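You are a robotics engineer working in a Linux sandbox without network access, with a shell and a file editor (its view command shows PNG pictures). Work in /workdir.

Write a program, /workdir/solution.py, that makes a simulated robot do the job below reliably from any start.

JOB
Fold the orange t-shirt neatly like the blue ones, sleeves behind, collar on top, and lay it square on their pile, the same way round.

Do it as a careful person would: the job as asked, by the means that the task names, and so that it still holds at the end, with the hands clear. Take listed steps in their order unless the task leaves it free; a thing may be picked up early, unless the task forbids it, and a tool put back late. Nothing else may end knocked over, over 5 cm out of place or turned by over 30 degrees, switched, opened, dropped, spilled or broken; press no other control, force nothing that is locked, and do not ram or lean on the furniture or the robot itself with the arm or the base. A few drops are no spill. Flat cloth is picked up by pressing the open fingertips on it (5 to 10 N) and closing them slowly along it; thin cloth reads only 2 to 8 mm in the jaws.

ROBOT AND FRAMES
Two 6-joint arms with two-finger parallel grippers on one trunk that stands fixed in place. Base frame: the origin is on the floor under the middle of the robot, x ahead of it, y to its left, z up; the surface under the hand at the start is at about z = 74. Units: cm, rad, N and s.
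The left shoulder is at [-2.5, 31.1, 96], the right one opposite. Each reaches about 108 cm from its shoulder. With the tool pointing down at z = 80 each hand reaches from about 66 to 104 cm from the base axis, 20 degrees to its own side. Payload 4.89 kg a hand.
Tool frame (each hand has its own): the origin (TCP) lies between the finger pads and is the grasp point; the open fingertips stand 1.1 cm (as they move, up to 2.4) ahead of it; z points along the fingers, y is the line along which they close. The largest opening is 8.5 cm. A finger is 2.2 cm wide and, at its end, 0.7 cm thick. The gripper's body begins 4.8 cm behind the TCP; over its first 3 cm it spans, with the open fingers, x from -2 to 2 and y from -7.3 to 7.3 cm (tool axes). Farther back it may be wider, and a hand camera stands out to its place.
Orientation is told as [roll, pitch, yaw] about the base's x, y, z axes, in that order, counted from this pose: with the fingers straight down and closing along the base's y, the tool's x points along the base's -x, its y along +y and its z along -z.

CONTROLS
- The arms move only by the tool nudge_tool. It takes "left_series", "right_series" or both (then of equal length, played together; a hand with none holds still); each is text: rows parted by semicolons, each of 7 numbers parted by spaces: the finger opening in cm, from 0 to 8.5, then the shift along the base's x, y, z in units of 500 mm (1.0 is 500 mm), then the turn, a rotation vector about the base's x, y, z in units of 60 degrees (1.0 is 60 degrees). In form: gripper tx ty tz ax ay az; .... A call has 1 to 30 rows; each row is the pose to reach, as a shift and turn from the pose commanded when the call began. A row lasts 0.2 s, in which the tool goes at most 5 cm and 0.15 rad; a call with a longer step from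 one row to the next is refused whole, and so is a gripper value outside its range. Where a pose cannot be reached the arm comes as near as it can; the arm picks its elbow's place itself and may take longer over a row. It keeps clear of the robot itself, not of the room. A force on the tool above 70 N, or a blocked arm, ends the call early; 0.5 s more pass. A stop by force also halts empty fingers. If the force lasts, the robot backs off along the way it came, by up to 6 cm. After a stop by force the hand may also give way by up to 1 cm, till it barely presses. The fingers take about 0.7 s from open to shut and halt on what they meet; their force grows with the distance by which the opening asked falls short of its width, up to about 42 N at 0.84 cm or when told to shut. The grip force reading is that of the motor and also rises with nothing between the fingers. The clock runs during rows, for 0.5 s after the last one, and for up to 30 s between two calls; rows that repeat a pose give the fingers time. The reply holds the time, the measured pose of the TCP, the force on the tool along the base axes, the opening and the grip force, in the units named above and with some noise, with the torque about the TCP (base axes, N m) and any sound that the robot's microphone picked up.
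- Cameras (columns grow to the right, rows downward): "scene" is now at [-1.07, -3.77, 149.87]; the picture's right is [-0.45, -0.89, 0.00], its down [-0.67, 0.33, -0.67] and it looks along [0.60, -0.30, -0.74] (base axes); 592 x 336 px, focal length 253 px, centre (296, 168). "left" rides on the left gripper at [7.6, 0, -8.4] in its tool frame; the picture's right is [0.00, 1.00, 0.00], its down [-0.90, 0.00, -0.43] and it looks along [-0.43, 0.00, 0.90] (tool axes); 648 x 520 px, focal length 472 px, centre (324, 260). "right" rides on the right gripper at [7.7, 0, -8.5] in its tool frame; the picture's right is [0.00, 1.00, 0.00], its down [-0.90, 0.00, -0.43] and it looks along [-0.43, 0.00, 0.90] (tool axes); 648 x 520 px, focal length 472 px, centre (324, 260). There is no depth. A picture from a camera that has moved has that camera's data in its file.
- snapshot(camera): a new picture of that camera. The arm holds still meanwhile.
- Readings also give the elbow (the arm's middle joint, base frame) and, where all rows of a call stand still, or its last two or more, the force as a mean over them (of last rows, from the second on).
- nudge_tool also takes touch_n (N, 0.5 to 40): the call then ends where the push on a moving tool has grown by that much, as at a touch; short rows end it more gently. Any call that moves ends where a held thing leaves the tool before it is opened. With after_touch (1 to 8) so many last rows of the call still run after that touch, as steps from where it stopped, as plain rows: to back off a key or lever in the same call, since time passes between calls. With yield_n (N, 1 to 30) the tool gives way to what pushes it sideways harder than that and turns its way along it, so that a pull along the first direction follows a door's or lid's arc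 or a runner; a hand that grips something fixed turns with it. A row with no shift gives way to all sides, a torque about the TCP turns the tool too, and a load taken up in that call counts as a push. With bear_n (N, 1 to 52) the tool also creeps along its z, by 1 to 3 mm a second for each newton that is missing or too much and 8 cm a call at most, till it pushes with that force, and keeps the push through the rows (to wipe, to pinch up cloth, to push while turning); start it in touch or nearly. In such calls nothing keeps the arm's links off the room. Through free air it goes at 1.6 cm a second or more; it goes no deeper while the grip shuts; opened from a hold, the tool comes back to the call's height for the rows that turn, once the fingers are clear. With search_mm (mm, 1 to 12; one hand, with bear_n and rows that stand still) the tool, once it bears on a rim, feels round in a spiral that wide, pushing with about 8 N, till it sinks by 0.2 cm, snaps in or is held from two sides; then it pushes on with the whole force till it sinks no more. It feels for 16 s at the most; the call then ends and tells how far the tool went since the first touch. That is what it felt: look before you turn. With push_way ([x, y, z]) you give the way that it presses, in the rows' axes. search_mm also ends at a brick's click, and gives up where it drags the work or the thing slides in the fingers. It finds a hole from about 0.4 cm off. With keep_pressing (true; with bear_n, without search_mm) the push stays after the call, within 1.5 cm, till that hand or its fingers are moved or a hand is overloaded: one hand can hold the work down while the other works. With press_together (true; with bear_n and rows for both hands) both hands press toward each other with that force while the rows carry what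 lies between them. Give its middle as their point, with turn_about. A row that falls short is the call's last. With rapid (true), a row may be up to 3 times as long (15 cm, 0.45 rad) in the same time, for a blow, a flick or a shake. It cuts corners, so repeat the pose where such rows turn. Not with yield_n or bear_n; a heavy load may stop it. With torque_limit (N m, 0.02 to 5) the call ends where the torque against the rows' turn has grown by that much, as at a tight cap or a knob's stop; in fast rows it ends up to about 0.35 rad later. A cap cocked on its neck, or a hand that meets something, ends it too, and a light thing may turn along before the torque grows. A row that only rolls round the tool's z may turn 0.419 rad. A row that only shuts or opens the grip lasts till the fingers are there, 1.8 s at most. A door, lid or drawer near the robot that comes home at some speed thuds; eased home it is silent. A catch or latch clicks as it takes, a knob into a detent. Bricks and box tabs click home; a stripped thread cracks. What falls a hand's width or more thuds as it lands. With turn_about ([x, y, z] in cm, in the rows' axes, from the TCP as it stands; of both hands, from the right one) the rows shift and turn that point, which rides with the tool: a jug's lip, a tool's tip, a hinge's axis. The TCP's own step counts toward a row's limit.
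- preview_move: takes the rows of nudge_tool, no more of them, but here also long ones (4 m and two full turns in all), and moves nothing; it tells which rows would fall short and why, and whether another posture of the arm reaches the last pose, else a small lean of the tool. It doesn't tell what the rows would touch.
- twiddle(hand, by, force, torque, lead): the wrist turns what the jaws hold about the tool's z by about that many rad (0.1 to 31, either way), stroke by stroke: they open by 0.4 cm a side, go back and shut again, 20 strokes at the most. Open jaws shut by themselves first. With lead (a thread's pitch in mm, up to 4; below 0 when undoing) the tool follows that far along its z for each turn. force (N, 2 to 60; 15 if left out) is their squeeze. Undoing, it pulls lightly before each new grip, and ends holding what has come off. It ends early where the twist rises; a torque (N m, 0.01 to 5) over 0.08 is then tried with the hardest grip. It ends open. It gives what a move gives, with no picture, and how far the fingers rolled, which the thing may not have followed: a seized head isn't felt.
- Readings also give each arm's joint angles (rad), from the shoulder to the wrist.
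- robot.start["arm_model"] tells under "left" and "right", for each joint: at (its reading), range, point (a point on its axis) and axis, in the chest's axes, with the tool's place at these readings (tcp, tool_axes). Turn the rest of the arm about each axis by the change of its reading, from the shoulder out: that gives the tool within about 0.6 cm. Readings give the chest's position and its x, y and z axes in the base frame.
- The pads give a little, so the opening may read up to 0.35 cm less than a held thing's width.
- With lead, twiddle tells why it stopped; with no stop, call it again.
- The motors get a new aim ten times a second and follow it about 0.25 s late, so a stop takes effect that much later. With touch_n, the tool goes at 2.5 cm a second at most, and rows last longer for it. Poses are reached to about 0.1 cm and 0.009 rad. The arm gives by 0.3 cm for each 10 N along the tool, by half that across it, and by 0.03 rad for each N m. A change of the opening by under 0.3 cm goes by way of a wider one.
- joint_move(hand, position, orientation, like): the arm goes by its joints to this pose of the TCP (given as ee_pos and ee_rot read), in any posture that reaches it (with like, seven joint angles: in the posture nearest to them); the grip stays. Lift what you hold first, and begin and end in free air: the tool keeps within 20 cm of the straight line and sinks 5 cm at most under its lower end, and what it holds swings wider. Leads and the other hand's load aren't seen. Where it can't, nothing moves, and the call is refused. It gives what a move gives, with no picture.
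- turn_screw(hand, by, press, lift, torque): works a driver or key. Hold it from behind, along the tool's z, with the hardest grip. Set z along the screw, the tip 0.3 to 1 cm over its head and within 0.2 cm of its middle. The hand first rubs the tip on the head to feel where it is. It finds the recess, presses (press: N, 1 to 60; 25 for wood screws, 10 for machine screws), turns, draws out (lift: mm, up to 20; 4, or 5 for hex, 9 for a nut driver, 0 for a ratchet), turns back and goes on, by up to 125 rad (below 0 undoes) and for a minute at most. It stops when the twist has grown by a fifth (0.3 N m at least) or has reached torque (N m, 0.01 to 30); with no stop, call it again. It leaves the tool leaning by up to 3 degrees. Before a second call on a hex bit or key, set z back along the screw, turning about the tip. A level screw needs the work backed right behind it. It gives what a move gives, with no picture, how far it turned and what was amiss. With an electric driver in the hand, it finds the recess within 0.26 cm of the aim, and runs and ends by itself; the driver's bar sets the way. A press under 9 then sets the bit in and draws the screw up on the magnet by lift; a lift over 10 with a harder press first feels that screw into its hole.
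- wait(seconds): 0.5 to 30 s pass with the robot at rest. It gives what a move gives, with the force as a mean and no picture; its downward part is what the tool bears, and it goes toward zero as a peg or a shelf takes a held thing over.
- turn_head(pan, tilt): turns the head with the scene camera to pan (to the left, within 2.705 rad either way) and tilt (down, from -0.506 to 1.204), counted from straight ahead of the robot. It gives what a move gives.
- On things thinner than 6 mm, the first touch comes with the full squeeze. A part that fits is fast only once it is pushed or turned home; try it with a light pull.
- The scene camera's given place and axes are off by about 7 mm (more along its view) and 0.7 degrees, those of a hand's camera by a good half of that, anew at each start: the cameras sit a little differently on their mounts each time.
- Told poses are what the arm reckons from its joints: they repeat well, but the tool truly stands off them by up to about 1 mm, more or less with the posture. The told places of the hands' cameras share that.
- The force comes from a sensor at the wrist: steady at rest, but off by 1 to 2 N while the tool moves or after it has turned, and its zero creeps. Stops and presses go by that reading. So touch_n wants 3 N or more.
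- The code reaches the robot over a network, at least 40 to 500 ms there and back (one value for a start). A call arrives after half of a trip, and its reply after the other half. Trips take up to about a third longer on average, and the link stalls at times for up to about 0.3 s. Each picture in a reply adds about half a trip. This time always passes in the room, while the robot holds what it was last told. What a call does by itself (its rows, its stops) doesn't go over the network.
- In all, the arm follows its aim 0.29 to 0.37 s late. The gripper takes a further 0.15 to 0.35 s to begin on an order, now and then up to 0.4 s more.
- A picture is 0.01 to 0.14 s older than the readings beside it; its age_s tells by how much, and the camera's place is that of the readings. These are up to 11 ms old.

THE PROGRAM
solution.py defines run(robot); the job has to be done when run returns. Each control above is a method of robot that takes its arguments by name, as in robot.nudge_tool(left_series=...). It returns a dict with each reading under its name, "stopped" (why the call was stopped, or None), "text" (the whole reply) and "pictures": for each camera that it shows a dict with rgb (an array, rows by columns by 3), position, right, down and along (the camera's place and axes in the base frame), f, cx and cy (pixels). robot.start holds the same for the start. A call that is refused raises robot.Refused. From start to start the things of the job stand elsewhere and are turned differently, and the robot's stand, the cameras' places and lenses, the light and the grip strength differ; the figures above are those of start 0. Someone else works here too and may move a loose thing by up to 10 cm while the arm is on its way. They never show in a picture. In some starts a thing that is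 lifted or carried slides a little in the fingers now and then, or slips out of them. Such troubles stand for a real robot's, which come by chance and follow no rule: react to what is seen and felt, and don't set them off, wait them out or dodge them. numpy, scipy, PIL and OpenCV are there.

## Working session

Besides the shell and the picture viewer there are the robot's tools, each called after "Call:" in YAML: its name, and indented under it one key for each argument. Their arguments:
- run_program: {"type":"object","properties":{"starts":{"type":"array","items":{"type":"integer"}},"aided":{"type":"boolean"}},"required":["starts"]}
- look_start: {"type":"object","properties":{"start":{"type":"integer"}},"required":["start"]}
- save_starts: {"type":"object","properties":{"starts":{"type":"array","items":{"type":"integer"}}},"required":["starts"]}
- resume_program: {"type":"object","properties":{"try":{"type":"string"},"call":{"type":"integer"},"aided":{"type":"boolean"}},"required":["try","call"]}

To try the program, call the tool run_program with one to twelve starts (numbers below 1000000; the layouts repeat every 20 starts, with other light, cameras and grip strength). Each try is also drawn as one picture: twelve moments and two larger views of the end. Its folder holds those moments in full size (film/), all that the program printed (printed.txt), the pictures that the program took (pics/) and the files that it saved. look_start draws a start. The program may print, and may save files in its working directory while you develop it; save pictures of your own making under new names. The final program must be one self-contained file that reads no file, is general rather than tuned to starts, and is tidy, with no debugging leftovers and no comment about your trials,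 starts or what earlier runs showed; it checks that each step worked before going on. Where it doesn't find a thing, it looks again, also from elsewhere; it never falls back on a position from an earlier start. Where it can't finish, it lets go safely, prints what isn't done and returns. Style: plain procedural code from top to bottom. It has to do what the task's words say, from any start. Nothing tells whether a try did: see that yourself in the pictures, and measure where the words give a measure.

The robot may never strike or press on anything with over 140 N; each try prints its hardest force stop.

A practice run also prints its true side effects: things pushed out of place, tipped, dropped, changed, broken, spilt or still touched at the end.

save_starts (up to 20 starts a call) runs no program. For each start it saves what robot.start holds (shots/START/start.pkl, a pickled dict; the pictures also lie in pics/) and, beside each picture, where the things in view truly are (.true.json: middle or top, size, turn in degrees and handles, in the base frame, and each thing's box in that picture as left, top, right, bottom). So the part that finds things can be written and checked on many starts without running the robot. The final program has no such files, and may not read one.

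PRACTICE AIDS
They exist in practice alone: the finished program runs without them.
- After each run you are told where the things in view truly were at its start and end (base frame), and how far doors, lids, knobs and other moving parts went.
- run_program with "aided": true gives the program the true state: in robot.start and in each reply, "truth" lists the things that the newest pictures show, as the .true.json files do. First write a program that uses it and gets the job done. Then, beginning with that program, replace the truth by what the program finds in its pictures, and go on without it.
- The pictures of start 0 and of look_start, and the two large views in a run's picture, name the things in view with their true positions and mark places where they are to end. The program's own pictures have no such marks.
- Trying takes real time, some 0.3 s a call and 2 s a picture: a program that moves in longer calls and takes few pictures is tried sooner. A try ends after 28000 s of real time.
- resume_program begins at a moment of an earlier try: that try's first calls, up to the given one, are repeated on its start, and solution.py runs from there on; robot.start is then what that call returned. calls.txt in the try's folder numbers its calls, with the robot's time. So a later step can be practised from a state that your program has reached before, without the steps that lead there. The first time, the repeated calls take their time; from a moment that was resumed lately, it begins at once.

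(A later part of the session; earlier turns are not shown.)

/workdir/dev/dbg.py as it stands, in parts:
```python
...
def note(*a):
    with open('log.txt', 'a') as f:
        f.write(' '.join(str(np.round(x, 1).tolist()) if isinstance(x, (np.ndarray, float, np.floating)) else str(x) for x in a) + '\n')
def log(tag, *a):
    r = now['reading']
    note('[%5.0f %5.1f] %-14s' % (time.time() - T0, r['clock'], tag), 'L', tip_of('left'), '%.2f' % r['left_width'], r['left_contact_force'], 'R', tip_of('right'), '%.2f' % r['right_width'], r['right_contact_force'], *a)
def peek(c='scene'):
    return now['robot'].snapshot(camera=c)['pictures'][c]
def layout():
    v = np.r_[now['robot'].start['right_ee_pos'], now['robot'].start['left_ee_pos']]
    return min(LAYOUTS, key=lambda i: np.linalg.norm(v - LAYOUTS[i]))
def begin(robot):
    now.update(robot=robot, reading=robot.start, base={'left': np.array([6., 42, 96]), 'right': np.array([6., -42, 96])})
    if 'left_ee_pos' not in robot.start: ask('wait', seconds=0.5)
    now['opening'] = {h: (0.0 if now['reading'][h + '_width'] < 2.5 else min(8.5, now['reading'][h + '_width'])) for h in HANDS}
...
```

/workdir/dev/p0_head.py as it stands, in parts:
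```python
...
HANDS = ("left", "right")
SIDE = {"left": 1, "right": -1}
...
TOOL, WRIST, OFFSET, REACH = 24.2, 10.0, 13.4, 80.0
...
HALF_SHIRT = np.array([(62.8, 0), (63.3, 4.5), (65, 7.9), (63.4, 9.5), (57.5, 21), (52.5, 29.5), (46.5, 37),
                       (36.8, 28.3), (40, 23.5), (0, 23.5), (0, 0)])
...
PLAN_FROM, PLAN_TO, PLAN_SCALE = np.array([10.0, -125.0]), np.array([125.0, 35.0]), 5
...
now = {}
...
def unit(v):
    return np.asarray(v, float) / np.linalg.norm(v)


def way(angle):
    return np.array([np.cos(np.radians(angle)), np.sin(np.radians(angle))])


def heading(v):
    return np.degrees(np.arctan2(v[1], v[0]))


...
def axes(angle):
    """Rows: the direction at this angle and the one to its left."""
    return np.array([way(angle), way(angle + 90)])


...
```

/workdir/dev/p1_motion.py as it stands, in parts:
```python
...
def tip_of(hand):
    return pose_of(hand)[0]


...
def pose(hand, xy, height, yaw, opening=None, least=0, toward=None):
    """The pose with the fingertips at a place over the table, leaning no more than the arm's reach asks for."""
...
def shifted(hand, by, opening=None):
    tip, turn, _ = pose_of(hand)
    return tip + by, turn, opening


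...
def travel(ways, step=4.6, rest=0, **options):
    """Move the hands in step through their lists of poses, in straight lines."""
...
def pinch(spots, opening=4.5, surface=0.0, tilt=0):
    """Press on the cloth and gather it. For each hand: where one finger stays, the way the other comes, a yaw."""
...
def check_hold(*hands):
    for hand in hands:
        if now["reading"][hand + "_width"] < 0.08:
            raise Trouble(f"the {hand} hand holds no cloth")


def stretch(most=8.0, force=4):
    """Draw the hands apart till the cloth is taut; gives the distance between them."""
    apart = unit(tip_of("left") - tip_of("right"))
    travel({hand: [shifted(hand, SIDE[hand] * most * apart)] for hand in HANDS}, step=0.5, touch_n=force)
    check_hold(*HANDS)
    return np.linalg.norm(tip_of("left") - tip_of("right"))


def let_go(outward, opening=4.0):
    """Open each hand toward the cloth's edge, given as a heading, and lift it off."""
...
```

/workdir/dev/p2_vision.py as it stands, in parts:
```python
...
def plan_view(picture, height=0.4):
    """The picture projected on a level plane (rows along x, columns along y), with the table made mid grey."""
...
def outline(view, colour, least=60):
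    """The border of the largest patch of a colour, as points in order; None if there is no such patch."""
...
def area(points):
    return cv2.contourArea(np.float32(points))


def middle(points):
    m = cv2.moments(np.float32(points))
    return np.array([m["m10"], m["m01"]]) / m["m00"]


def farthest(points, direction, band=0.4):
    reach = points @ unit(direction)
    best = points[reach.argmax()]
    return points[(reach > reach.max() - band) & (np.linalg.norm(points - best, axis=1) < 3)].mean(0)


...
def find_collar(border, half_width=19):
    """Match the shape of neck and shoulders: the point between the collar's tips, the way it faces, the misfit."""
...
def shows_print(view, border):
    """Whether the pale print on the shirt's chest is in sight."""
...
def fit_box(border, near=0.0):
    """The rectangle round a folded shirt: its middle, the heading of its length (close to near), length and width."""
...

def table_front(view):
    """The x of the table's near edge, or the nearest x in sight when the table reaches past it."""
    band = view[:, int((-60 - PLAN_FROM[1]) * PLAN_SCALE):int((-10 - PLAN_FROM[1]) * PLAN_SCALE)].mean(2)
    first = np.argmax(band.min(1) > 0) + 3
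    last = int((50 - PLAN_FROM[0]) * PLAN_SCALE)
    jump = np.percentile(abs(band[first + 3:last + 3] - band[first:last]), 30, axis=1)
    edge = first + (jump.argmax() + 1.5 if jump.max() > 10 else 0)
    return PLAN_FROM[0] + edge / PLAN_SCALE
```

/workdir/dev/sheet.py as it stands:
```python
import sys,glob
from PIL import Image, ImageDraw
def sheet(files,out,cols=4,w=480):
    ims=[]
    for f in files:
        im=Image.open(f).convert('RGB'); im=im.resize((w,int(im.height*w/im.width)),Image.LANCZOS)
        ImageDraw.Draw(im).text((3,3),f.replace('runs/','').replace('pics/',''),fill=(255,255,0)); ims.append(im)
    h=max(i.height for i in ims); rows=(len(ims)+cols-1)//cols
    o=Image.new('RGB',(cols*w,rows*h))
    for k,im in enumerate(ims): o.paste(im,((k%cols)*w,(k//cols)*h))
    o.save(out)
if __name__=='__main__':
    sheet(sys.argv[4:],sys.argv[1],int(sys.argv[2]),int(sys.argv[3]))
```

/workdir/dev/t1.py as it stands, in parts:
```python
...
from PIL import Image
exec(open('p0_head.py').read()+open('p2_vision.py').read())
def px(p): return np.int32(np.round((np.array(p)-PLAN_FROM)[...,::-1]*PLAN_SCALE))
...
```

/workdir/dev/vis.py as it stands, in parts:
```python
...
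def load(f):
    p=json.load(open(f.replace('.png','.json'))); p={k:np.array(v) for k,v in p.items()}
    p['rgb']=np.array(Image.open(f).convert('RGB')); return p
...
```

Call:
run_program:
  starts: [0,1,2,4,5,8,9,10,13,15,19,11]
  aided: true

```text
start 0: the program ran to its end; ended at 25 s after 11 calls; force stops 0; side effects: none; picture: runs/008_start0/film.png
truly, at the start (base frame, cm): orange t-shirt middle [54.3, -30.1, 78.4], its own corners (two of the hem, then the upper outer ends) [[44.9, -29.7, 74.4], [55.6, -28.4, 74.2], [44.6, -41.8, 75.2], [48.3, -23.3, 74.1]], the middle of its top edge [64.9, -34.8, 74.4], 12% lying open; green rag middle [67.7, 2.6, 76.1], its own corners [[68.2, 8.7, 74.2], [59.5, 5.1, 74.2], [75.1, 4.7, 76.4], [77.9, 3.9, 74.1]], 24% lying open
truly, at the end (base frame, cm): orange t-shirt middle [54.3, -30.1, 78.4], its own corners (two of the hem, then the upper outer ends) [[44.9, -29.7, 74.4], [55.6, -28.4, 74.2], [44.6, -41.8, 75.2], [48.3, -23.3, 74.1]], the middle of its top edge [64.9, -34.8, 74.4], 12% lying open; rusty roadside barrier middle [65.5, 31.3, 75.2], turned -86.0 degrees; green rag middle [67.7, 2.6, 76.1], its own corners [[68.2, 8.7, 74.2], [59.5, 5.1, 74.2], [75.1, 4.7, 76.4], [77.9, 3.9, 74.1]], 24% lying open

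start 1: the program ran to its end; ended at 19 s after 11 calls; force stops 0; side effects: none; picture: runs/008_start1/film.png
truly, at the start (base frame, cm): orange t-shirt middle [49.5, -25.3, 78.4], its own corners (two of the hem, then the upper outer ends) [[40.5, -22.5, 74.4], [51.2, -23.9, 74.2], [37.2, -34.1, 75.2], [45.4, -17.1, 74.1]], the middle of its top edge [58.5, -32.5, 74.4], 12% lying open; folded blue t-shirt middle [51.0, -82.7, 76.9], turned -86.0 degrees; green rag middle [67.7, 7.6, 76.1], its own corners [[68.1, 13.7, 74.2], [59.5, 10.1, 74.2], [75.1, 9.7, 76.4], [77.9, 8.9, 74.1]], 24% lying open; folded blue t-shirt middle [52.6, -81.7, 74.9], turned -88.0 degrees
truly, at the end (base frame, cm): orange t-shirt middle [49.5, -25.3, 78.4], its own corners (two of the hem, then the upper outer ends) [[40.5, -22.5, 74.4], [51.2, -23.9, 74.2], [37.2, -34.1, 75.2], [45.4, -17.1, 74.1]], the middle of its top edge [58.5, -32.5, 74.4], 12% lying open; rusty roadside barrier middle [65.5, 36.3, 75.2], turned -86.0 degrees; green rag middle [67.7, 7.6, 76.1], its own corners [[68.1, 13.7, 74.2], [59.5, 10.1, 74.2], [75.1, 9.7, 76.4], [77.9, 8.9, 74.1]], 24% lying open

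start 2: the program ran to its end; ended at 24 s after 11 calls; force stops 0; side effects: none; picture: runs/008_start2/film.png
truly, at the start (base frame, cm): orange t-shirt middle [59.8, -34.8, 78.4], its own corners (two of the hem, then the upper outer ends) [[50.4, -35.8, 74.5], [60.9, -32.8, 74.2], [52.0, -47.8, 75.2], [52.8, -28.9, 74.1]], the middle of its top edge [71.0, -37.8, 74.4], 12% lying open; folded blue t-shirt middle [58.1, -85.6, 76.9], turned -94.0 degrees; folded blue t-shirt middle [59.8, -85.8, 74.9], turned -96.0 degrees; green rag middle [72.7, 2.6, 76.1], its own corners [[73.2, 8.6, 74.2], [64.5, 5.1, 74.2], [80.2, 4.7, 76.4], [82.9, 3.8, 74.1]], 24% lying open
truly, at the end (base frame, cm): orange t-shirt middle [59.8, -34.8, 78.4], its own corners (two of the hem, then the upper outer ends) [[50.4, -35.8, 74.5], [60.9, -32.8, 74.2], [52.0, -47.8, 75.2], [52.8, -28.9, 74.1]], the middle of its top edge [71.0, -37.8, 74.4], 12% lying open; folded blue t-shirt middle [58.2, -85.6, 76.9], turned -94.0 degrees; folded blue t-shirt middle [59.8, -85.8, 74.9], turned -96.0 degrees; rusty roadside barrier middle [70.5, 31.3, 75.2], turned -86.0 degrees

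start 4: the program ran to its end; ended at 6 s after 4 calls; force stops 0; side effects: none; picture: runs/008_start4/film.png
truly, at the start (base frame, cm): orange t-shirt middle [47.0, -30.1, 78.4], its own corners (two of the hem, then the upper outer ends) [[37.7, -31.8, 74.4], [47.9, -28.1, 74.2], [40.1, -43.7, 75.2], [39.6, -24.8, 74.1]], the middle of its top edge [58.3, -32.3, 74.4], 12% lying open; green rag middle [57.7, 7.6, 76.1], its own corners [[58.1, 13.7, 74.2], [49.5, 10.1, 74.2], [65.1, 9.7, 76.4], [67.9, 8.9, 74.1]], 24% lying open
truly, at the end (base frame, cm): orange t-shirt middle [47.0, -30.1, 78.4], its own corners (two of the hem, then the upper outer ends) [[37.7, -31.8, 74.4], [47.9, -28.1, 74.2], [40.1, -43.7, 75.2], [39.6, -24.8, 74.1]], the middle of its top edge [58.3, -32.3, 74.4], 12% lying open; green rag middle [57.7, 7.6, 76.1], its own corners [[58.1, 13.7, 74.2], [49.5, 10.1, 74.2], [65.1, 9.7, 76.4], [67.9, 8.9, 74.1]], 24% lying open; rusty roadside barrier middle [55.5, 36.3, 75.2], turned -86.0 degrees; orange pigment tin middle [67.5, 39.3, 74.9], turned -100.0 degrees

start 5: the program ran to its end; ended at 6 s after 4 calls; force stops 0; side effects: none; picture: runs/008_start5/film.png
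truly, at the start (base frame, cm): orange t-shirt middle [54.7, -27.7, 78.4], its own corners (two of the hem, then the upper outer ends) [[45.3, -27.3, 74.4], [56.0, -26.0, 74.2], [45.0, -39.4, 75.2], [48.7, -20.9, 74.1]], the middle of its top edge [65.3, -32.4, 74.4], 12% lying open; folded blue t-shirt middle [53.6, -69.4, 76.9], turned -100.0 degrees; folded blue t-shirt middle [55.1, -69.2, 74.9], turned -102.0 degrees; green rag middle [67.7, 12.6, 76.1], its own corners [[68.1, 18.7, 74.2], [59.5, 15.1, 74.2], [75.1, 14.7, 76.4], [77.9, 13.9, 74.1]], 24% lying open
truly, at the end (base frame, cm): orange t-shirt middle [54.7, -27.7, 78.4], its own corners (two of the hem, then the upper outer ends) [[45.3, -27.3, 74.4], [56.0, -26.0, 74.2], [45.0, -39.4, 75.2], [48.7, -20.9, 74.1]], the middle of its top edge [65.3, -32.4, 74.4], 12% lying open; green rag middle [67.7, 12.6, 76.1], its own corners [[68.1, 18.7, 74.2], [59.5, 15.1, 74.2], [75.1, 14.7, 76.4], [77.9, 13.9, 74.1]], 24% lying open; rusty roadside barrier middle [65.5, 41.3, 75.2], turned -86.0 degrees

start 8: the program ran to its end; ended at 7 s after 4 calls; force stops 0; side effects: none; picture: runs/008_start8/film.png
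truly, at the start (base frame, cm): orange t-shirt middle [48.2, -32.2, 78.4], its own corners (two of the hem, then the upper outer ends) [[38.8, -33.2, 74.4], [49.2, -30.3, 74.2], [40.3, -45.2, 75.2], [41.2, -26.3, 74.1]], the middle of its top edge [59.3, -35.3, 74.4], 12% lying open; green rag middle [57.7, 7.6, 76.1], its own corners [[58.1, 13.7, 74.2], [49.5, 10.1, 74.2], [65.1, 9.7, 76.4], [67.9, 8.9, 74.1]], 24% lying open; folded blue t-shirt middle [41.5, -84.5, 76.9], turned -95.0 degrees
truly, at the end (base frame, cm): orange t-shirt middle [48.2, -32.2, 78.4], its own corners (two of the hem, then the upper outer ends) [[38.8, -33.2, 74.4], [49.2, -30.3, 74.2], [40.3, -45.2, 75.2], [41.2, -26.3, 74.1]], the middle of its top edge [59.3, -35.3, 74.4], 12% lying open; green rag middle [57.7, 7.6, 76.1], its own corners [[58.1, 13.7, 74.2], [49.5, 10.1, 74.2], [65.1, 9.7, 76.4], [67.9, 8.9, 74.1]], 24% lying open; rusty roadside barrier middle [55.5, 36.3, 75.2], turned -86.0 degrees; orange pigment tin middle [67.5, 39.3, 74.9], turned -100.0 degrees

start 9: the program crashed; ended at 7 s after 3 calls; force stops 0; side effects: none; picture: runs/008_start9/film.png
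truly, at the start (base frame, cm): orange t-shirt middle [56.2, -40.0, 78.4], its own corners (two of the hem, then the upper outer ends) [[47.0, -38.2, 74.4], [57.8, -38.4, 74.2], [45.0, -50.2, 75.2], [51.3, -32.3, 74.1]], the middle of its top edge [66.0, -46.1, 74.4], 12% lying open; green rag middle [67.7, -7.4, 76.1], its own corners [[68.2, -1.3, 74.2], [59.5, -4.9, 74.2], [75.2, -5.3, 76.4], [77.9, -6.1, 74.1]], 24% lying open
truly, at the end (base frame, cm): orange t-shirt middle [56.2, -40.0, 78.4], its own corners (two of the hem, then the upper outer ends) [[47.0, -38.2, 74.4], [57.8, -38.4, 74.2], [45.0, -50.2, 75.2], [51.3, -32.3, 74.1]], the middle of its top edge [66.0, -46.1, 74.4], 12% lying open; rusty roadside barrier middle [65.5, 21.3, 75.2], turned -86.0 degrees
Traceback (most recent call last):
  File "solution.py", line 349, in run
    travel({'right': [(above(c - [3, 0], 48), leaning(22, 180), 8.5)]}); log('pile view')
    ~~~~~~^^^^^^^^^^^^^^^^^^^^^^^^^^^^^^^^^^^^^^^^^^^^^^^^^^^^^^^^^^^^^
  File "solution.py", line 160, in travel
    raise Trouble(f"the {hand} hand fell short")
<run_path>.Trouble: the right hand fell short

start 10: the program ran to its end; ended at 7 s after 4 calls; force stops 0; side effects: none; picture: runs/008_start10/film.png
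truly, at the start (base frame, cm): orange t-shirt middle [53.4, -35.3, 78.4], its own corners (two of the hem, then the upper outer ends) [[44.0, -34.5, 74.5], [54.8, -33.6, 74.2], [43.3, -46.6, 75.2], [47.6, -28.2, 74.1]], the middle of its top edge [63.8, -40.4, 74.4], 12% lying open; folded blue t-shirt middle [47.0, -80.5, 76.9], turned -100.0 degrees; folded blue t-shirt middle [48.5, -80.4, 74.9], turned -102.0 degrees; green rag middle [62.7, 2.6, 76.1], its own corners [[63.2, 8.7, 74.2], [54.5, 5.1, 74.2], [70.1, 4.7, 76.4], [72.9, 3.9, 74.1]], 24% lying open
truly, at the end (base frame, cm): orange t-shirt middle [53.4, -35.3, 78.4], its own corners (two of the hem, then the upper outer ends) [[44.0, -34.5, 74.5], [54.8, -33.6, 74.2], [43.3, -46.6, 75.2], [47.6, -28.2, 74.1]], the middle of its top edge [63.8, -40.4, 74.4], 12% lying open; rusty roadside barrier middle [60.5, 31.3, 75.2], turned -86.0 degrees; green rag middle [62.7, 2.6, 76.1], its own corners [[63.2, 8.7, 74.2], [54.5, 5.1, 74.2], [70.1, 4.7, 76.4], [72.9, 3.9, 74.1]], 24% lying open; orange pigment tin middle [72.5, 34.3, 74.9], turned -100.0 degrees

start 13: the program ran to its end; ended at 6 s after 4 calls; force stops 0; side effects: none; picture: runs/008_start13/film.png
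truly, at the start (base frame, cm): orange t-shirt middle [61.6, -23.8, 78.4], its own corners (two of the hem, then the upper outer ends) [[52.6, -20.9, 74.4], [63.4, -22.4, 74.2], [49.2, -32.5, 75.2], [57.6, -15.6, 74.1]], the middle of its top edge [70.6, -31.1, 74.4], 12% lying open; folded blue t-shirt middle [61.3, -76.5, 76.9], turned -93.0 degrees; folded blue t-shirt middle [62.9, -76.6, 74.9], turned -96.0 degrees
truly, at the end (base frame, cm): orange t-shirt middle [61.6, -23.8, 78.4], its own corners (two of the hem, then the upper outer ends) [[52.6, -20.9, 74.4], [63.4, -22.4, 74.2], [49.2, -32.5, 75.2], [57.6, -15.6, 74.1]], the middle of its top edge [70.6, -31.1, 74.4], 12% lying open

start 15: the program ran to its end; ended at 7 s after 4 calls; force stops 0; side effects: none; picture: runs/008_start15/film.png
truly, at the start (base frame, cm): orange t-shirt middle [58.3, -43.0, 78.4], its own corners (two of the hem, then the upper outer ends) [[48.9, -41.9, 74.4], [59.7, -41.3, 74.2], [47.8, -54.0, 75.2], [52.7, -35.8, 74.1]], the middle of its top edge [68.5, -48.4, 74.4], 12% lying open; green rag middle [72.7, -2.4, 76.1], its own corners [[73.2, 3.7, 74.2], [64.5, 0.1, 74.2], [80.2, -0.3, 76.4], [82.9, -1.1, 74.1]], 24% lying open
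truly, at the end (base frame, cm): orange t-shirt middle [58.3, -43.0, 78.4], its own corners (two of the hem, then the upper outer ends) [[48.9, -41.9, 74.4], [59.7, -41.3, 74.2], [47.8, -54.0, 75.2], [52.7, -35.8, 74.1]], the middle of its top edge [68.5, -48.4, 74.4], 12% lying open; rusty roadside barrier middle [70.5, 26.3, 75.2], turned -86.0 degrees

start 19: the program ran to its end; ended at 7 s after 4 calls; force stops 0; side effects: none; picture: runs/008_start19/film.png
truly, at the start (base frame, cm): orange t-shirt middle [60.7, -33.5, 78.4], its own corners (two of the hem, then the upper outer ends) [[51.4, -31.8, 74.4], [62.3, -31.9, 74.2], [49.6, -43.8, 75.2], [55.7, -25.9, 74.1]], the middle of its top edge [70.6, -39.5, 74.4], 12% lying open; green rag middle [77.7, 2.6, 76.1], its own corners [[78.2, 8.7, 74.2], [69.5, 5.1, 74.2], [85.1, 4.7, 76.4], [87.9, 3.9, 74.1]], 24% lying open
truly, at the end (base frame, cm): orange t-shirt middle [60.7, -33.5, 78.4], its own corners (two of the hem, then the upper outer ends) [[51.4, -31.8, 74.4], [62.3, -31.9, 74.2], [49.6, -43.8, 75.2], [55.7, -25.9, 74.1]], the middle of its top edge [70.6, -39.5, 74.4], 12% lying open

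start 11: the program ran to its end; ended at 7 s after 4 calls; force stops 0; side effects: none; picture: runs/008_start11/film.png
truly, at the start (base frame, cm): orange t-shirt middle [53.6, -43.1, 78.4], its own corners (two of the hem, then the upper outer ends) [[44.1, -43.5, 74.4], [54.7, -41.3, 74.2], [45.0, -55.6, 75.2], [47.0, -36.8, 74.1]], the middle of its top edge [64.5, -46.8, 74.4], 12% lying open; green rag middle [62.7, -2.4, 76.1], its own corners [[63.2, 3.6, 74.2], [54.5, 0.1, 74.2], [70.2, -0.3, 76.4], [72.9, -1.2, 74.1]], 24% lying open; folded blue t-shirt middle [47.5, -89.9, 76.9], turned -83.0 degrees; folded blue t-shirt middle [49.0, -88.7, 74.9], turned -86.0 degrees
truly, at the end (base frame, cm): orange t-shirt middle [53.6, -43.1, 78.4], its own corners (two of the hem, then the upper outer ends) [[44.1, -43.5, 74.4], [54.7, -41.3, 74.2], [45.0, -55.6, 75.2], [47.0, -36.8, 74.1]], the middle of its top edge [64.5, -46.8, 74.4], 12% lying open; rusty roadside barrier middle [60.5, 26.3, 75.2], turned -86.0 degrees; orange pigment tin middle [72.5, 29.2, 74.9], turned -100.0 degrees; green rag middle [62.7, -2.4, 76.1], its own corners [[63.2, 3.6, 74.2], [54.5, 0.1, 74.2], [70.2, -0.3, 76.4], [72.9, -1.2, 74.1]], 24% lying open
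```

```bash
cd /workdir; for s in 0 1 2 4 5 8 9 10 11 13 15 19; do echo == $s; cat runs/008_start$s/log.txt | sed 's/L \[.*R \[/R [/' ; done; cd dev; python sheet.py ../pics/a.png 4 450 $(for s in 0 1 4 8 11 13 19; do ls ../runs/008_start$s/pics/*right.png | sed -n 3p; done) $(ls ../runs/008_start9/pics/*right.png | sed -n 2p)
```

```text
== 0
guess [54.2, -88.4]
[    8   7.8] pile view      R [51.2, -88.4, 122.0] 8.51 [-0.6, 0.6, 1.0]
pile [52.8, -90.4] 9.2 35.3 27.2
[   14  12.7] beside         R [50.0, -73.0, 73.4] 8.51 [-2.2, -2.3, 2.9]
[   15  14.3] push           R [50.2, -74.5, 73.4] 8.51 [-0.3, 1.4, -0.1]
[   19  16.0] push           R [50.4, -76.0, 73.4] 8.51 [-0.2, 0.8, 0.6]
[   23  17.8] push           R [50.7, -77.4, 73.4] 8.51 [0.2, 2.0, 1.6]
[   27  19.4] push           R [51.0, -79.0, 73.4] 8.51 [-0.2, 0.8, 0.3]
pile [53.6, -95.0] 10.1 35.2 27.3
== 1
guess [51.7, -81.8]
[    7   5.8] pile view      R [48.7, -81.7, 122.1] 8.51 [0.0, -0.8, 1.2]
pile [51.2, -82.7] 3.7 35.6 27.5
[   13   9.6] beside         R [50.0, -64.9, 73.4] 8.51 [0.7, 2.1, 0.5]
[   14  11.0] push           R [50.1, -66.4, 73.3] 8.51 [0.6, -0.5, -0.4]
[   17  12.5] push           R [50.2, -67.9, 73.4] 8.51 [-0.6, 0.3, -0.3]
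[   21  13.9] push           R [50.4, -69.4, 73.4] 8.51 [0.2, 0.9, 1.4]
[   24  15.3] push           R [50.5, -70.9, 73.4] 8.51 [-0.3, 1.3, 0.1]
pile [51.6, -86.6] 4.5 35.8 27.6
== 2
guess [57.7, -83.0]
[    9   7.7] pile view      R [54.8, -83.0, 122.0] 8.53 [1.6, 0.1, -1.9]
pile [57.2, -84.8] -4.2 35.2 27.2
[   19  14.2] touch          R [57.2, -84.8, 77.8] 0.00 [0.2, 0.0, 0.9]
[   23  15.8] touch          R [57.1, -84.8, 77.8] 0.00 [-0.1, -0.4, 0.5]
[   31  20.5] touch          R [67.2, -74.7, 77.8] 0.00 [0.4, 0.0, 0.1]
[   35  22.1] touch          R [67.2, -74.7, 77.8] 0.00 [0.3, 0.0, 0.4]
== 4
guess [43.9, -78.8]
[    7   5.8] pile view      R [41.0, -78.8, 122.0] 8.53 [-1.2, 0.8, 0.9]
pile [42.4, -81.2] 10.4 35.4 27.4
== 5
guess [53.1, -67.2]
[    7   5.7] pile view      R [50.1, -67.2, 121.9] 8.53 [-0.5, 0.3, -0.2]
pile [53.6, -69.6] -10.3 35.4 27.4
== 8
guess [42.4, -83.0]
[    8   6.7] pile view      R [39.5, -83.0, 122.1] 8.52 [-1.0, 1.4, -0.4]
pile [40.9, -84.7] -5.7 35.5 27.4
== 9
guess [56.1, -94.8]
== 10
guess [47.6, -77.8]
[    7   6.9] pile view      R [44.7, -77.7, 122.1] 8.51 [0.7, 0.0, 1.1]
pile [47.2, -80.5] -10.3 35.5 27.5
== 11
guess [47.7, -89.2]
[    7   6.9] pile view      R [44.7, -89.3, 122.1] 8.53 [0.5, -0.1, -1.2]
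pile [46.6, -90.5] 5.8 36.0 27.7
== 13
guess [59.7, -74.6]
[    7   6.2] pile view      R [56.8, -74.6, 122.1] 8.53 [0.4, 1.1, 1.4]
pile [60.8, -76.1] -4.4 35.2 27.1
== 15
guess [58.2, -87.6]
[    8   7.0] pile view      R [54.2, -84.6, 123.2] 8.53 [-0.7, -0.4, 0.3]
pile [57.7, -89.5] -5.4 35.7 27.6
== 19
guess [61.6, -79.8]
[    8   6.5] pile view      R [58.2, -79.0, 122.2] 8.51 [-0.3, 0.0, -0.5]
pile [62.4, -80.5] 4.1 36.0 27.9
```

View /workdir/pics/a.png

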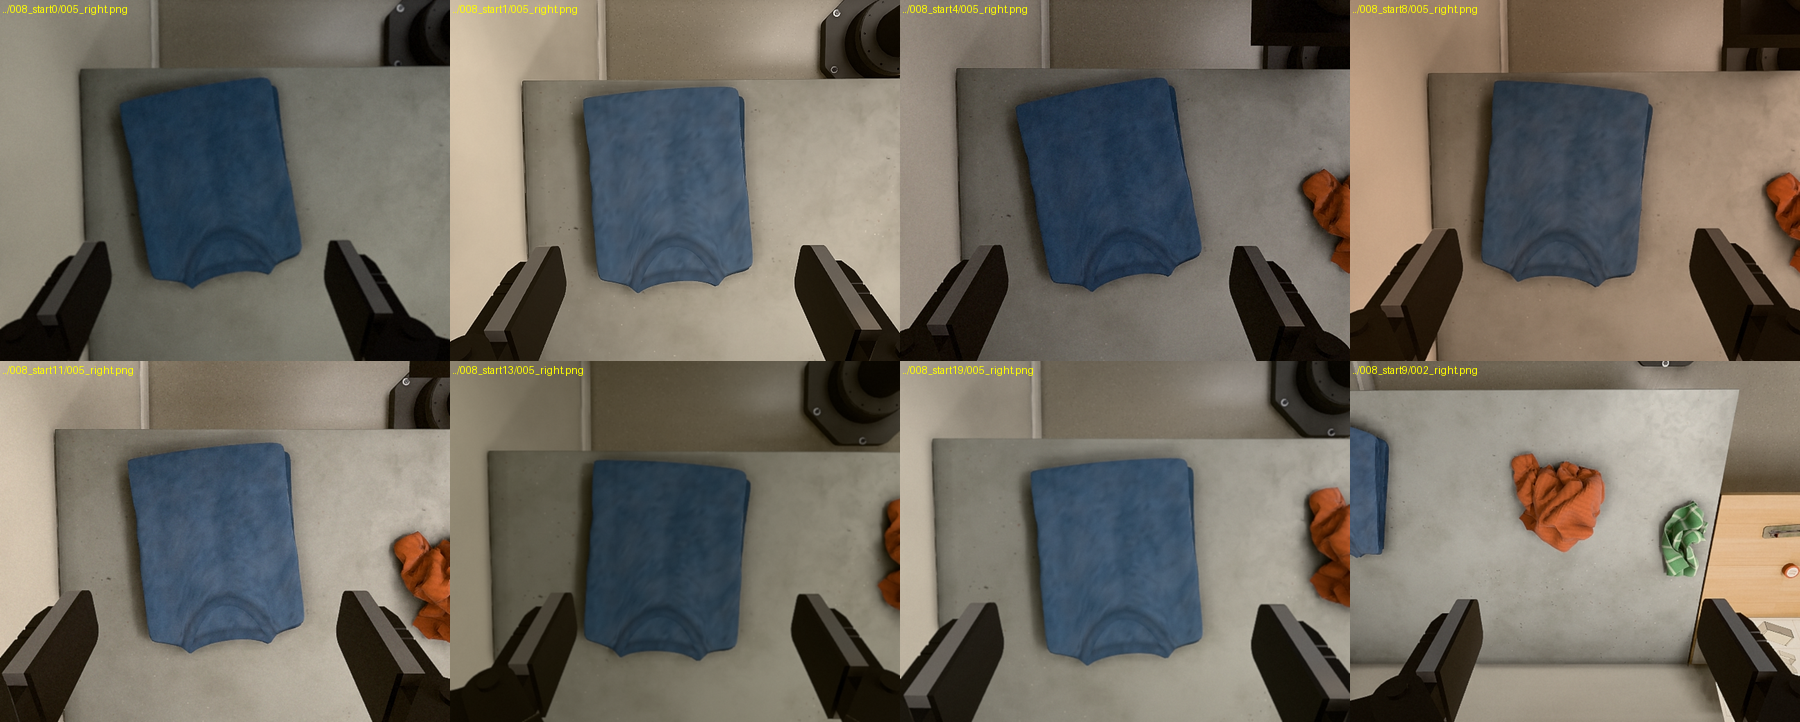

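```bash
cd /workdir/dev; python - <<'EOF'
s=open('p2_vision.py').read()
i=s.index('def table_front')
s=s[:i]+'''def table_front(view, pile):
    """The x of the table's near edge: the sharpest long step in brightness this side of the pile's outline."""
    low, high = (np.int32((corner - PLAN_FROM) * PLAN_SCALE) for corner in (pile.min(0), pile.max(0)))
    band = view[:low[0] - 3, low[1]:high[1]].mean(2)
    first = np.argmax(band.min(1) > 0) + 3
    jump = np.percentile(abs(band[first + 3:] - band[first:-3]), 30, axis=1)
    edge = first + (jump.argmax() + 1.5 if jump.max(initial=0) > 8 else 0)
    return PLAN_FROM[0] + edge / PLAN_SCALE


'''
open('p2_vision.py','w').write(s)
EOF
cat > t2.py <<'EOF'
import glob
exec(open('p0_head.py').read()+open('p2_vision.py').read())
from vis import load
for s in (0,1,2,4,5,8,10,11,13,15,19):
    v=plan_view(load('../runs/008_start%d/pics/005_right.png'%s),0)
    t=plan_view(load('../runs/008_start%d/pics/002_right.png'%s),1.5); g=outline(t,'green')
    print(s, table_front(v,outline(v,'blue')), g.min(0), g.max(0))
EOF
python t2.py
```

```text
0 31.5 [57.6 -4.4] [79.4  6.4]
1 17.6 [57.  2.] [79.  13.2]
2 35.3 [61.2 -2.6] [81.8  8. ]
4 10.6 [47.2  1.2] [69.4 13. ]
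5 31.3 [57.6  6.4] [79.6 17.8]
8 10.6 [46.4  1. ] [68.4 12. ]
10 13.6 [52.4 -3.4] [74.6  8.2]
11 24.7 [51.2 -8.8] [73.2  1.8]
13 25.2 [67.   1.4] [88.6 12.4]
15 35.9 [62.2 -8. ] [84.4  3.4]
19 39.9 [66.4 -2.8] [89.   8.2]
```

```bash
cd /workdir/dev; cat > t2.py <<'EOF'
import glob
exec(open('p0_head.py').read()+open('p2_vision.py').read())
from vis import load
for s in (0,1,2,4,5,8,10,11,13,15,19):
    view=plan_view(load('../runs/008_start%d/pics/005_right.png'%s),0)
    pile=outline(view,'blue')
    low, high = (np.int32((corner - PLAN_FROM) * PLAN_SCALE) for corner in (pile.min(0), pile.max(0)))
    band = view[:low[0] - 3, low[1]:high[1]]
    first = np.argmax(band.min((1,2)) > 0) + 3
    prof=np.log(np.median(band[first:],1))
    j=np.linalg.norm(prof[4:]-prof[:-4],axis=1)
    k=j.argmax(); j2=j.copy(); j2[max(k-6,0):k+7]=0
    print(s, 10+(first+k+2)/5, j.max().round(3), 10+(first+j2.argmax()+2)/5, j2.max().round(3), pile[:,0].min())
EOF
python t2.py
```

```text
0 31.4 0.107 26.0 0.085 33.4
1 31.0 0.123 27.0 0.039 32.4
2 35.2 0.399 37.2 0.324 38.8
4 20.8 0.205 19.4 0.067 22.8
5 31.2 0.535 32.8 0.102 34.0
8 20.6 0.151 17.0 0.062 21.8
10 26.0 0.143 22.8 0.041 27.4
11 24.6 0.249 26.2 0.116 27.4
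13 40.6 0.241 27.4 0.053 42.4
15 35.6 0.434 37.4 0.283 38.8
19 39.8 0.387 41.6 0.151 43.6
```

```bash
cd /workdir/dev; python - <<'EOF'
s=open('p2_vision.py').read()
i=s.index('def table_front')
s=s[:i]+'''def table_front(view, pile):
    """The x of the table's near edge: the sharpest long step in colour this side of the pile's outline."""
    low, high = (np.int32((corner - PLAN_FROM) * PLAN_SCALE) for corner in (pile.min(0), pile.max(0)))
    band = view[:max(low[0] - 3, 0), low[1]:high[1]]
    rows = np.flatnonzero(band.min((1, 2)) > 0)[3:][-14 * PLAN_SCALE:]
    if len(rows) < 8:
        return pile[:, 0].min() - 1
    profile = np.log(np.median(band[rows], 1))
    return PLAN_FROM[0] + rows[np.linalg.norm(profile[4:] - profile[:-4], axis=1).argmax() + 2] / PLAN_SCALE


'''
open('p2_vision.py','w').write(s)
EOF
cat > s1.py <<'EOF'
# ---------------------------------------------------------------- steps

def picture_from(hand):
    return now["robot"].snapshot(camera=hand)["pictures"][hand]


def parked():
    return pose("left", (40, 24), 32, -30, 8.5)


def overview(height=0.5):
    travel({"left": [parked()], "right": [pose("right", (38, -36), 70.6, 0, 8.5)]})
    view = plan_view(picture_from("right"), height)
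    return view, outline(view, "orange")


def look_down_at(xy, height):
    travel({"right": [pose("right", xy - np.array([3, 0]), 44, 0, 8.5, least=-20, toward=0)]})
    return picture_from("right")


def survey():
    view, heap = overview(1.5)
    rag, pile = outline(view, "green"), outline(view, "blue")
    picture = look_down_at(np.array([middle(pile)[0], pile[:, 1].max() - 14]), 3)
    pile = outline(plan_view(picture, 3), "blue")
    return {"front": table_front(plan_view(picture, 0), pile), "left": rag[:, 1].min(), "rag": rag, "pile": pile}, heap


def pair(centre, angle, span, height, yaws, least=0):
    """Poses of both hands, the left one toward this angle from the centre."""
    return {hand: pose(hand, centre + SIDE[hand] * span / 2 * way(angle), height, yaw, least=least)
            for hand, yaw in zip(HANDS, yaws)}


def together(*stations, **options):
    travel({hand: [station[hand] for station in stations] for hand in HANDS}, **options)


def open_out(room, heap):
    front, left = room["front"], room["left"]
    tip = heap[np.linalg.norm(heap - middle(heap), axis=1).argmax()]
    inward = heading(middle(heap) - tip)
    pinch({"right": (tip + 3.5 * way(inward) + 2.5 * way(inward + 90), inward + 90, 20)}, opening=5, surface=0.5); log('pinch 1')
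    x = front + 22
    travel({"right": [pose("right", (50, -30), 40, 30, least=30), pose("right", (x, left - 4), 80.5, 30, least=55),
                      pose("right", (x, left - 29.5), 65.3, 15, least=45), pose("right", (x, left - 55), 48, 0, least=30)],
            "left": [parked()] * 3 + [pose("left", (x - 5, left - 1), 30, -60)]}); log('trail')
    check_hold("right")
    tail = outline(plan_view(picture_from("left")), "orange", 20)
    tip = farthest(tail, (0, 1))
    inward = heading(tail[abs(np.linalg.norm(tail - tip, axis=1) - 5) < 0.5].mean(0) - tip)
    pinch({"left": (tip + 3.5 * way(inward) + 2.5 * way(inward + 90), inward + 90, -80)}, opening=5, surface=0.3); log('pinch 2', tip, inward)
    x = front + 5
    travel({"left": [pose("left", (x + 12, left - 6), 34, -80), pose("left", (x, left + 0.5), 48, -70)],
            "right": [pose("right", (x + 12, left - 58), 48, 20), pose("right", (x, left - 66), 48, 45)]})
    span = stretch() - 1.5; log('diagonal', span)
    peek()
    travel({"left": [pose("left", (x + 4, left + 3), 39, -70), pose("left", (x + 50, left + 1), 14, -70), pose("left", (x + 47, left - 16), 6, -70)],
            "right": [pose("right", (x + 4, left + 3 - span), 39, 45), pose("right", (x + 50, left + 2 - span), 4, 45)]})
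    let_go({"left": 90, "right": -90}); log('laid')


def shoulder_edge(b):
    return np.interp(abs(b), HALF_SHIRT[:7, 1], HALF_SHIRT[:7, 0])


def shirt_point(collar, a, b):
    return collar[0] + np.array([a - HALF_SHIRT[2, 0], b]) @ axes(collar[1])


def z_lay(end, angle, span, yaws, forward, hang, top, extra=0.0, before=(), surface=0.0, tight=False):
    """Lay a hanging sheet with its lower part turned under, the hands ending about a point and going forward."""
    touch = hang - 2 * top - 1.0
    def at(s, height):
        return pair(end + s * way(forward), angle, span, surface + height, yaws)
    together(*before, at(touch + (extra + 4) / 0.85, hang + extra + 4)); log('hang')
    if tight:
        span = stretch(4, 3) - 1.0; log('span', span)
    check_hold(*HANDS)
    peek()
    together(at(touch - 6 / 0.85, hang - 6), at(-top - 1, top), step=2.5); log('reverse')
    peek()
    together(at(-top / 2 + 2, top / 2 + 2.5), at(0, 2.5), step=2.5); log('z laid')


def lift_by_shoulders(collar, spots, bite):
    pinch({hand: (shirt_point(collar, shoulder_edge(b) - bite, b), collar[1] + 180, -60) for hand, b in spots.items()}, opening=bite + 1)
    log('shoulders')


def run(robot):
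    begin(robot); n = layout()
    kind, bite, bias, across, T = {
        0: ('J1', 3, 0, 0, 1), 1: ('J1', 3, -30, 1, 3), 2: ('J1', 4, -30, 0, 3), 3: ('J1', 4, 0, 1, 1),
        4: ('J1', 3, -30, 0, 2), 5: ('J1', 4, -30, 1, 2), 9: ('J1', 3, -30, 1, 3), 19: ('J1', 4, -30, 0, 3), 6: ('J1', 3, -15, 1, 1),
        7: ('J2', 3, 0, 0, 3), 16: ('J2', 4, 0, 0, 1), 12: ('J2', 4, 0, 0, 3)}[n]
    note(n, kind, bite, bias, across, T)
    room, heap = survey(); log('survey', room['front'], room['left'])
    front, left = room["front"], room["left"]
    open_out(room, heap)
    view, border = overview()
    collar = find_collar(border); log('collar', *collar, area(border), shows_print(view, border))
    if collar[2] > 0.8:
        return
    B = 12.4
    hang = shoulder_edge(B) - bite
    hp = 40 if T == 3 else 0
    if kind == 'J1':
        lift_by_shoulders(collar, {"left": -B, "right": 20}, bite)
        x, y = max(front + 2, 37), left - 26
        def both(x, h):
            return {"left": pose("left", (x, y + B), h, -90 + bias), "right": pose("right", (x, y - 19.5), h - 4, -90)}
        together({h: shifted(h, [3, 3, 15]) for h in HANDS}, both(x + 8, 55), both(x, 63), rest=4); log('hanging')
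        check_hold(*HANDS); peek()
        together(both(x + 46, 24), step=3.5); log('semi'); peek()
        travel({"right": [shifted("right", [1, 0, 0.5], 8.5), shifted("right", [2, 0, 1]), shifted("right", [3, 0, 2]), shifted("right", [3, 0, 6]), pose("right", (x + 3, y - 5), 42, 0)]})
        border = outline(plan_view(picture_from("right")), "orange")
        near = border[border[:, 0] < border[:, 0].min() + 12]
        corners = farthest(near, (-1, 1)), farthest(near, (-1, -1)); log('hem', *corners)
        along = unit(corners[0] - corners[1])
        if np.linalg.norm(corners[0] - corners[1]) > 44:
            p = corners[0] - along * (23.5 - B)
        else:
            p = np.array([0, y + B])
        p[0] = near[abs(near[:, 1] - p[1]) < 1, 0].min()
        pinch({"right": (p + [bite, 0], 0, -90)}, opening=bite + 1); log('hem pinch', p)
        span = hang - bite - 3
        xf = max(front + 3, 31)
        rag = room["rag"]
        b = rag[:, 0] - xf - 14
        free = (rag[:, 1] - shoulder_edge(np.minimum(abs(b), 14)) + 3 * np.maximum(abs(b) - 16, 0)).min() - 1
        hem = min(free, left - 55, room["pile"][:, 1].max() + 5)
        note('hem', hem, free, room["pile"][:, 1].max())
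        first = {"left": shifted("left", [0, 0, 2]), "right": pose("right", (x, y + B - 5), 24, -90)}
        second = pair(np.array([x + 18, left - 26]), 45, span - 2, 44, (-45, -45))
        z_lay(np.array([xf + 1.6, hem + (hang + bite) / 2]), 90, span, (0, 0), 180, 23.5 + B, 14 + B, 13.5, (first, second), tight=True)
        let_go({"left": 90, "right": -90})
        view, border = overview(1.0)
        collar = find_collar(border, 12); box = fit_box(border, 90); log('strip', *collar, *box)
        if box[3] > 38 or box[2] < 55: return
        angle = box[1]
        collar = (box[0] + way(angle) * box[2] / 2, angle)
        half = box[3] / 2
        local = (border - collar[0]) @ axes(angle).T + [65, 0]
        edge = {h: SIDE[h] * (SIDE[h] * local[abs(local[:, 0] - 56) < 1.5, 1]).max() for h in HANDS}
        if across:
            hang = 57.0
            spots = {h: (shirt_point(collar, hang, edge[h] - SIDE[h] * (bite + 0.5)), angle - SIDE[h] * 90, 90) for h in HANDS}
            yaw = 0
        else:
            hang = shoulder_edge(11.5) - bite - 1.5
            spots = {h: (shirt_point(collar, hang, edge[h] - SIDE[h] * 2.5), angle + 180, 0) for h in HANDS}
            yaw = -90
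        pinch(spots, opening=bite + 2.5, surface=0.5, tilt=10 if across else 0); log('strip pinch')
        span = np.linalg.norm(tip_of("left") - tip_of("right"))
        c = (tip_of("left") + tip_of("right"))[:2] / 2
        end = np.array([max(front + 34, 66), left - 20]) if hp == 0 else np.array([max(front + 44, 76), left - 14])
        first = pair(c + [2, -12], angle + 85, span, 26, (yaw + angle - 5,) * 2)
        second = pair(c + [8, -18], angle + 60, span, 56, (yaw + angle - 30,) * 2)
        z_lay(end, hp + 90, span, (yaw + hp,) * 2, hp, hang, 36.0 - 65 + hang, 0, (first, second))
        let_go({h: hp + (SIDE[h] * 90 if across else 0) for h in HANDS})
    else:
        lift_by_shoulders(collar, {"left": -20, "right": 20}, bite)
        hang = shoulder_edge(20) - bite
        z_lay(np.array([max(front + 32, 62), left - 34]), 90, 39, (-90, -90), 0, hang, 35.5 - 65 + hang, 0, ({h: shifted(h, [3, 3, 15]) for h in HANDS},), tight=True)
        let_go({h: 0 for h in HANDS})
        view, border = overview(1.0)
        collar = find_collar(border, 15); log('half', *collar)
        if collar[2] > 1.2: return
        local = (border - collar[0]) @ axes(collar[1]).T + [65, 0]
        fold = local[abs(local[:, 1] - B) < 1, 0].min()
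        top = shoulder_edge(B) - bite - 1
        pinch({"left": (shirt_point(collar, top, B), collar[1] + 180, -90), "right": (shirt_point(collar, fold + bite, B), collar[1], -90)}, opening=bite + 2); log('side pinch', fold)
        span = np.linalg.norm(tip_of("left") - tip_of("right"))
        c = (tip_of("left") + tip_of("right"))[:2] / 2
        hp = 45
        z_lay(np.array([front + 24, left - 16]), hp, span, (hp - 90,) * 2, hp + 90, 23.5 + B, 14 + B, 13.5, (pair(c + [0, -8], 10, span, 24, (-80, -80)),))
        let_go({"left": hp, "right": hp + 180})
    view, border = overview(1.5)
    box = fit_box(border, hp); log('package', *box)
    if box[2] > 46 or box[3] > 40: return
    goal = fit_box(room["pile"]); note('goal', *goal)
    def on(box, a, b): return box[0] + np.array([a, b]) @ axes(box[1])
    if T < 3:
        b = -box[3] / 2 + 4.5
        pinch({"right": (on(box, -1, b), box[1] + 90, 0)}, opening=6.5, surface=0.7, tilt=12); log('side')
        h = 10 if T == 1 else 20
        travel({"right": [pose("right", on(box, -1, b + 1), h, box[1]), pose("right", on(goal, -1, b + h - 6), h + 2, goal[1]), pose("right", on(goal, -1, b), 6, goal[1])]}, step=2.5); log('on pile')
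        peek()
        let_go({"right": goal[1] - 90}, 5)
    else:
        a, b = -box[2] / 2 + 4.3, -box[3] / 2 + 3.7
        pinch({"right": (on(box, a, b), box[1] + 40, 0)}, opening=7, surface=0.7, tilt=12); log('corner')
        y0 = box[1] - 50
        travel({"right": [pose("right", on(box, a, b), 7, y0), pose("right", on(goal, 8, 10), 8, y0), pose("right", on(goal, 7, -5), 8, y0 - 15),
                          pose("right", on(goal, -2, b), 8, goal[1] - 50), pose("right", on(goal, a, b), 5.5, goal[1] - 50)]}, step=2.5); log('on pile')
        peek()
        let_go({"right": goal[1] - 140}, 5)
    border = outline(plan_view(look_down_at(goal[0], 5), 5), "orange")
    log('end', *fit_box(border))
EOF
cat p0_head.py p1_motion.py p2_vision.py dbg.py s1.py > ../solution.py
cat > mock.py <<'EOF'
"""Kinematic stand-in: checks row limits and reach, replays given pictures."""
import pickle, numpy as np, sys
from scipy.spatial.transform import Rotation as R
from vis import load
class Robot:
    class Refused(Exception): pass
    def __init__(s, n, pics, G):
        s.start = pickle.load(open('../shots/%d/start.pkl' % n, 'rb')); s.r = dict(s.start); s.pics = pics; s.G = G
    def nudge_tool(s, **k):
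        r = dict(s.r)
        for h in ('left', 'right'):
            if h + '_series' not in k: continue
            rows = np.array([[float(x) for x in t.split()] for t in k[h + '_series'].split(';')]); assert len(rows) <= 30
            if 'touch_n' in k: rows = rows[:max(1, len(rows) // 2)]
            p0, r0 = np.array(r[h + '_ee_pos']), R.from_euler('xyz', r[h + '_ee_rot']); p, q = p0, r0; worst = 0
            for w in rows:
                p1, q1 = p0 + w[1:4] * 50, R.from_rotvec(w[4:] * np.pi / 3) * r0
                m = 3 if k.get('rapid') else 1
                assert np.linalg.norm(p1 - p) <= 5 * m and (q1 * q.inv()).magnitude() <= .15 * m and 0 <= w[0] <= 8.5, (p1 - p, w)
                p, q = p1, q1; a = q.apply([0, 0, -1]); e = s.G['extension'](h, p + 2.4 * a, a)
                if e > worst: worst, at = e, p
            if worst > 81.5: print('   REACH', h, round(worst, 1), at.round())
            r[h + '_ee_pos'], r[h + '_ee_rot'], r[h + '_width'] = list(p), list(q.as_euler('xyz')), max(w[0], .5)
        r['clock'] += .2 * len(rows) + .8; s.r = r; return r
    def wait(s, seconds): s.r['clock'] += seconds; return s.r
    def turn_head(s, **k): return s.r
    def snapshot(s, camera):
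        if camera == 'scene': return {'pictures': {'scene': None}}
        f = s.pics.pop(0); return {'pictures': {camera: load(f) if isinstance(f, str) else synth(f)}}
def synth(poly):
    import cv2
    im = np.full((900, 900, 3), 128, 'u1'); p = dict(position=np.array([60, -45, 574.]), right=np.array([0, -1., 0]), down=np.array([-1., 0, 0]), along=np.array([0, 0, -1.]), f=2500, cx=450, cy=450)
    cv2.fillPoly(im, [np.int32(np.c_[450 - (poly[:, 1] + 45) * 5, 450 - (poly[:, 0] - 60) * 5])], (200, 80, 30)); p['rgb'] = im; return p
def shirt(G, c, ang, half=99, low=0):
    H = G['HALF_SHIRT']; P = G['polyline'](np.r_[H, H[::-1] * [1, -1]]); P[:, 1] = P[:, 1].clip(-half, half); P[:, 0] = P[:, 0].clip(low, 99) - 65
    return P @ G['axes'](ang) + c
EOF
cat > m1.py <<'EOF'
from mock import *
import os
for n in (0,9,19,4,7):
    G={}; exec(open('../solution.py').read(),G); G['note']=lambda *a: print(*[np.round(x,1) if isinstance(x,(np.ndarray,float)) else x for x in a])
    m=n if n not in (7,) else 1
    pics=['../runs/008_start%d/pics/002_right.png'%m,'../runs/008_start%d/pics/005_right.png'%(m if m!=9 else 0),'../runs/005_start1/pics/008_left.png',shirt(G,(56,-48),-140)]
    pics+= [shirt(G,(105,-30),0),shirt(G,(48,-2),90,14)] if n!=7 else [shirt(G,(70,-33),0,99,29)]
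    pics+=[shirt(G,(75,-22),40 if n in (9,19,7) else 0,14,29),shirt(G,(70,-85),0,14,29)]
    G['run'](Robot(n,pics,G))
EOF
python m1.py | cut -c1-190 | grep -E "^[0-9]|REACH|end|hem|Trace|Error"
```

```text
0 J1 3 0 0 1
[    1  66.2] hem            L [ 83. -18.  98.] 0.50 [0.0, 0.0, 0.0] R [ 40.  -35.4 116. ] 8.50 [0.0, 0.0, 0.0] [40.1 -6.7] [ 40.2 -53.2]
[    1  73.0] hem pinch      L [ 83. -18.  98.] 0.50 [0.0, 0.0, 0.0] R [ 43.  -17.8  74.7] 0.50 [0.0, 0.0, 0.0] [ 40.  -17.8]
hem -69.8 -66.1 -74.8
[    1 142.0] end            L [ 40.  24. 106.] 8.50 [0.0, 0.0, 0.0] R [ 49.8 -90.4 118. ] 8.50 [0.0, 0.0, 0.0] [ 52.  -84.7] 0.0 35.6 27.8
9 J1 3 -30 1 3
   REACH right 82.4 [ 86. -85.  90.]
[    0  66.8] hem            L [ 83. -26.  98.] 0.50 [0.0, 0.0, 0.0] R [ 40.  -43.4 116. ] 8.50 [0.0, 0.0, 0.0] [40.1 -6.7] [ 40.2 -53.2]
[    0  73.6] hem pinch      L [ 83. -26.  98.] 0.50 [0.0, 0.0, 0.0] R [ 43.  -17.8  74.7] 0.50 [0.0, 0.0, 0.0] [ 40.  -17.8]
hem -73.9 -73.9 -74.8
[    1 142.8] end            L [ 40.  24. 106.] 8.50 [0.0, 0.0, 0.0] R [ 49.8 -90.4 118. ] 8.50 [0.0, 0.0, 0.0] [ 52.  -84.7] 0.0 35.6 27.8
19 J1 4 -30 0 3
   REACH right 82.2 [ 95. -75.  90.]
[    0  65.8] hem            L [ 87.8 -16.4  98. ] 0.50 [0.0, 0.0, 0.0] R [ 44.8 -33.8 116. ] 8.50 [0.0, 0.0, 0.0] [40.1 -6.7] [ 40.2 -53.2]
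[    0  72.6] hem pinch      L [ 87.8 -16.4  98. ] 0.50 [0.0, 0.0, 0.0] R [ 44.  -17.8  74.7] 0.50 [0.0, 0.0, 0.0] [ 40.  -17.8]
hem -64.5 -64.5 -65.4
[    1 141.0] end            L [ 40.  24. 106.] 8.50 [0.0, 0.0, 0.0] R [ 59.4 -80.5 118. ] 8.50 [0.0, 0.0, 0.0] [ 52.  -84.7] 0.0 35.6 27.8
4 J1 3 -30 0 2
[    0  64.8] hem            L [ 83.  -12.4  98. ] 0.50 [0.0, 0.0, 0.0] R [ 40.  -29.8 116. ] 8.50 [0.0, 0.0, 0.0] [40.1 -6.7] [ 40.2 -53.2]
[    0  71.6] hem pinch      L [ 83.  -12.4  98. ] 0.50 [0.0, 0.0, 0.0] R [ 43.  -17.8  74.7] 0.50 [0.0, 0.0, 0.0] [ 40.  -17.8]
hem -63.5 -63.5 -65.2
[    1 141.4] end            L [ 40.  24. 106.] 8.50 [0.0, 0.0, 0.0] R [ 39.4 -81.2 118. ] 8.50 [0.0, 0.0, 0.0] [ 52.  -84.7] 0.0 35.6 27.8
7 J2 3 0 0 3
[    1 115.6] end            L [ 40.  24. 106.] 8.50 [0.0, 0.0, 0.0] R [ 48.2 -82.7 118. ] 8.50 [0.0, 0.0, 0.0] [ 52.  -84.7] 0.0 35.6 27.8
```

```bash
cd /workdir/dev; python - <<'EOF'
s=open('s1.py').read()
s=s.replace('hem = min(free, left - 55, room["pile"][:, 1].max() + 5)','hem = min(free, left - 58)')
s=s.replace('(x + 4, left + 3), 39','(x + 4, left + 7), 39').replace('(x + 50, left + 1), 14','(x + 50, left + 6), 15').replace('(x + 47, left - 16), 6','(x + 47, left - 14), 7')
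s=s.replace('left + 3 - span','left + 7 - span').replace('left + 2 - span','left + 7 - span')
s=s.replace('(x, left + 0.5), 48','(x, left + 4), 48').replace('(x, left - 66), 48','(x, left - 62), 48')
open('s1.py','w').write(s)
EOF
cat p0_head.py p1_motion.py p2_vision.py dbg.py s1.py > ../solution.py; python m1.py | grep -cE "end"
```

```text
5
```

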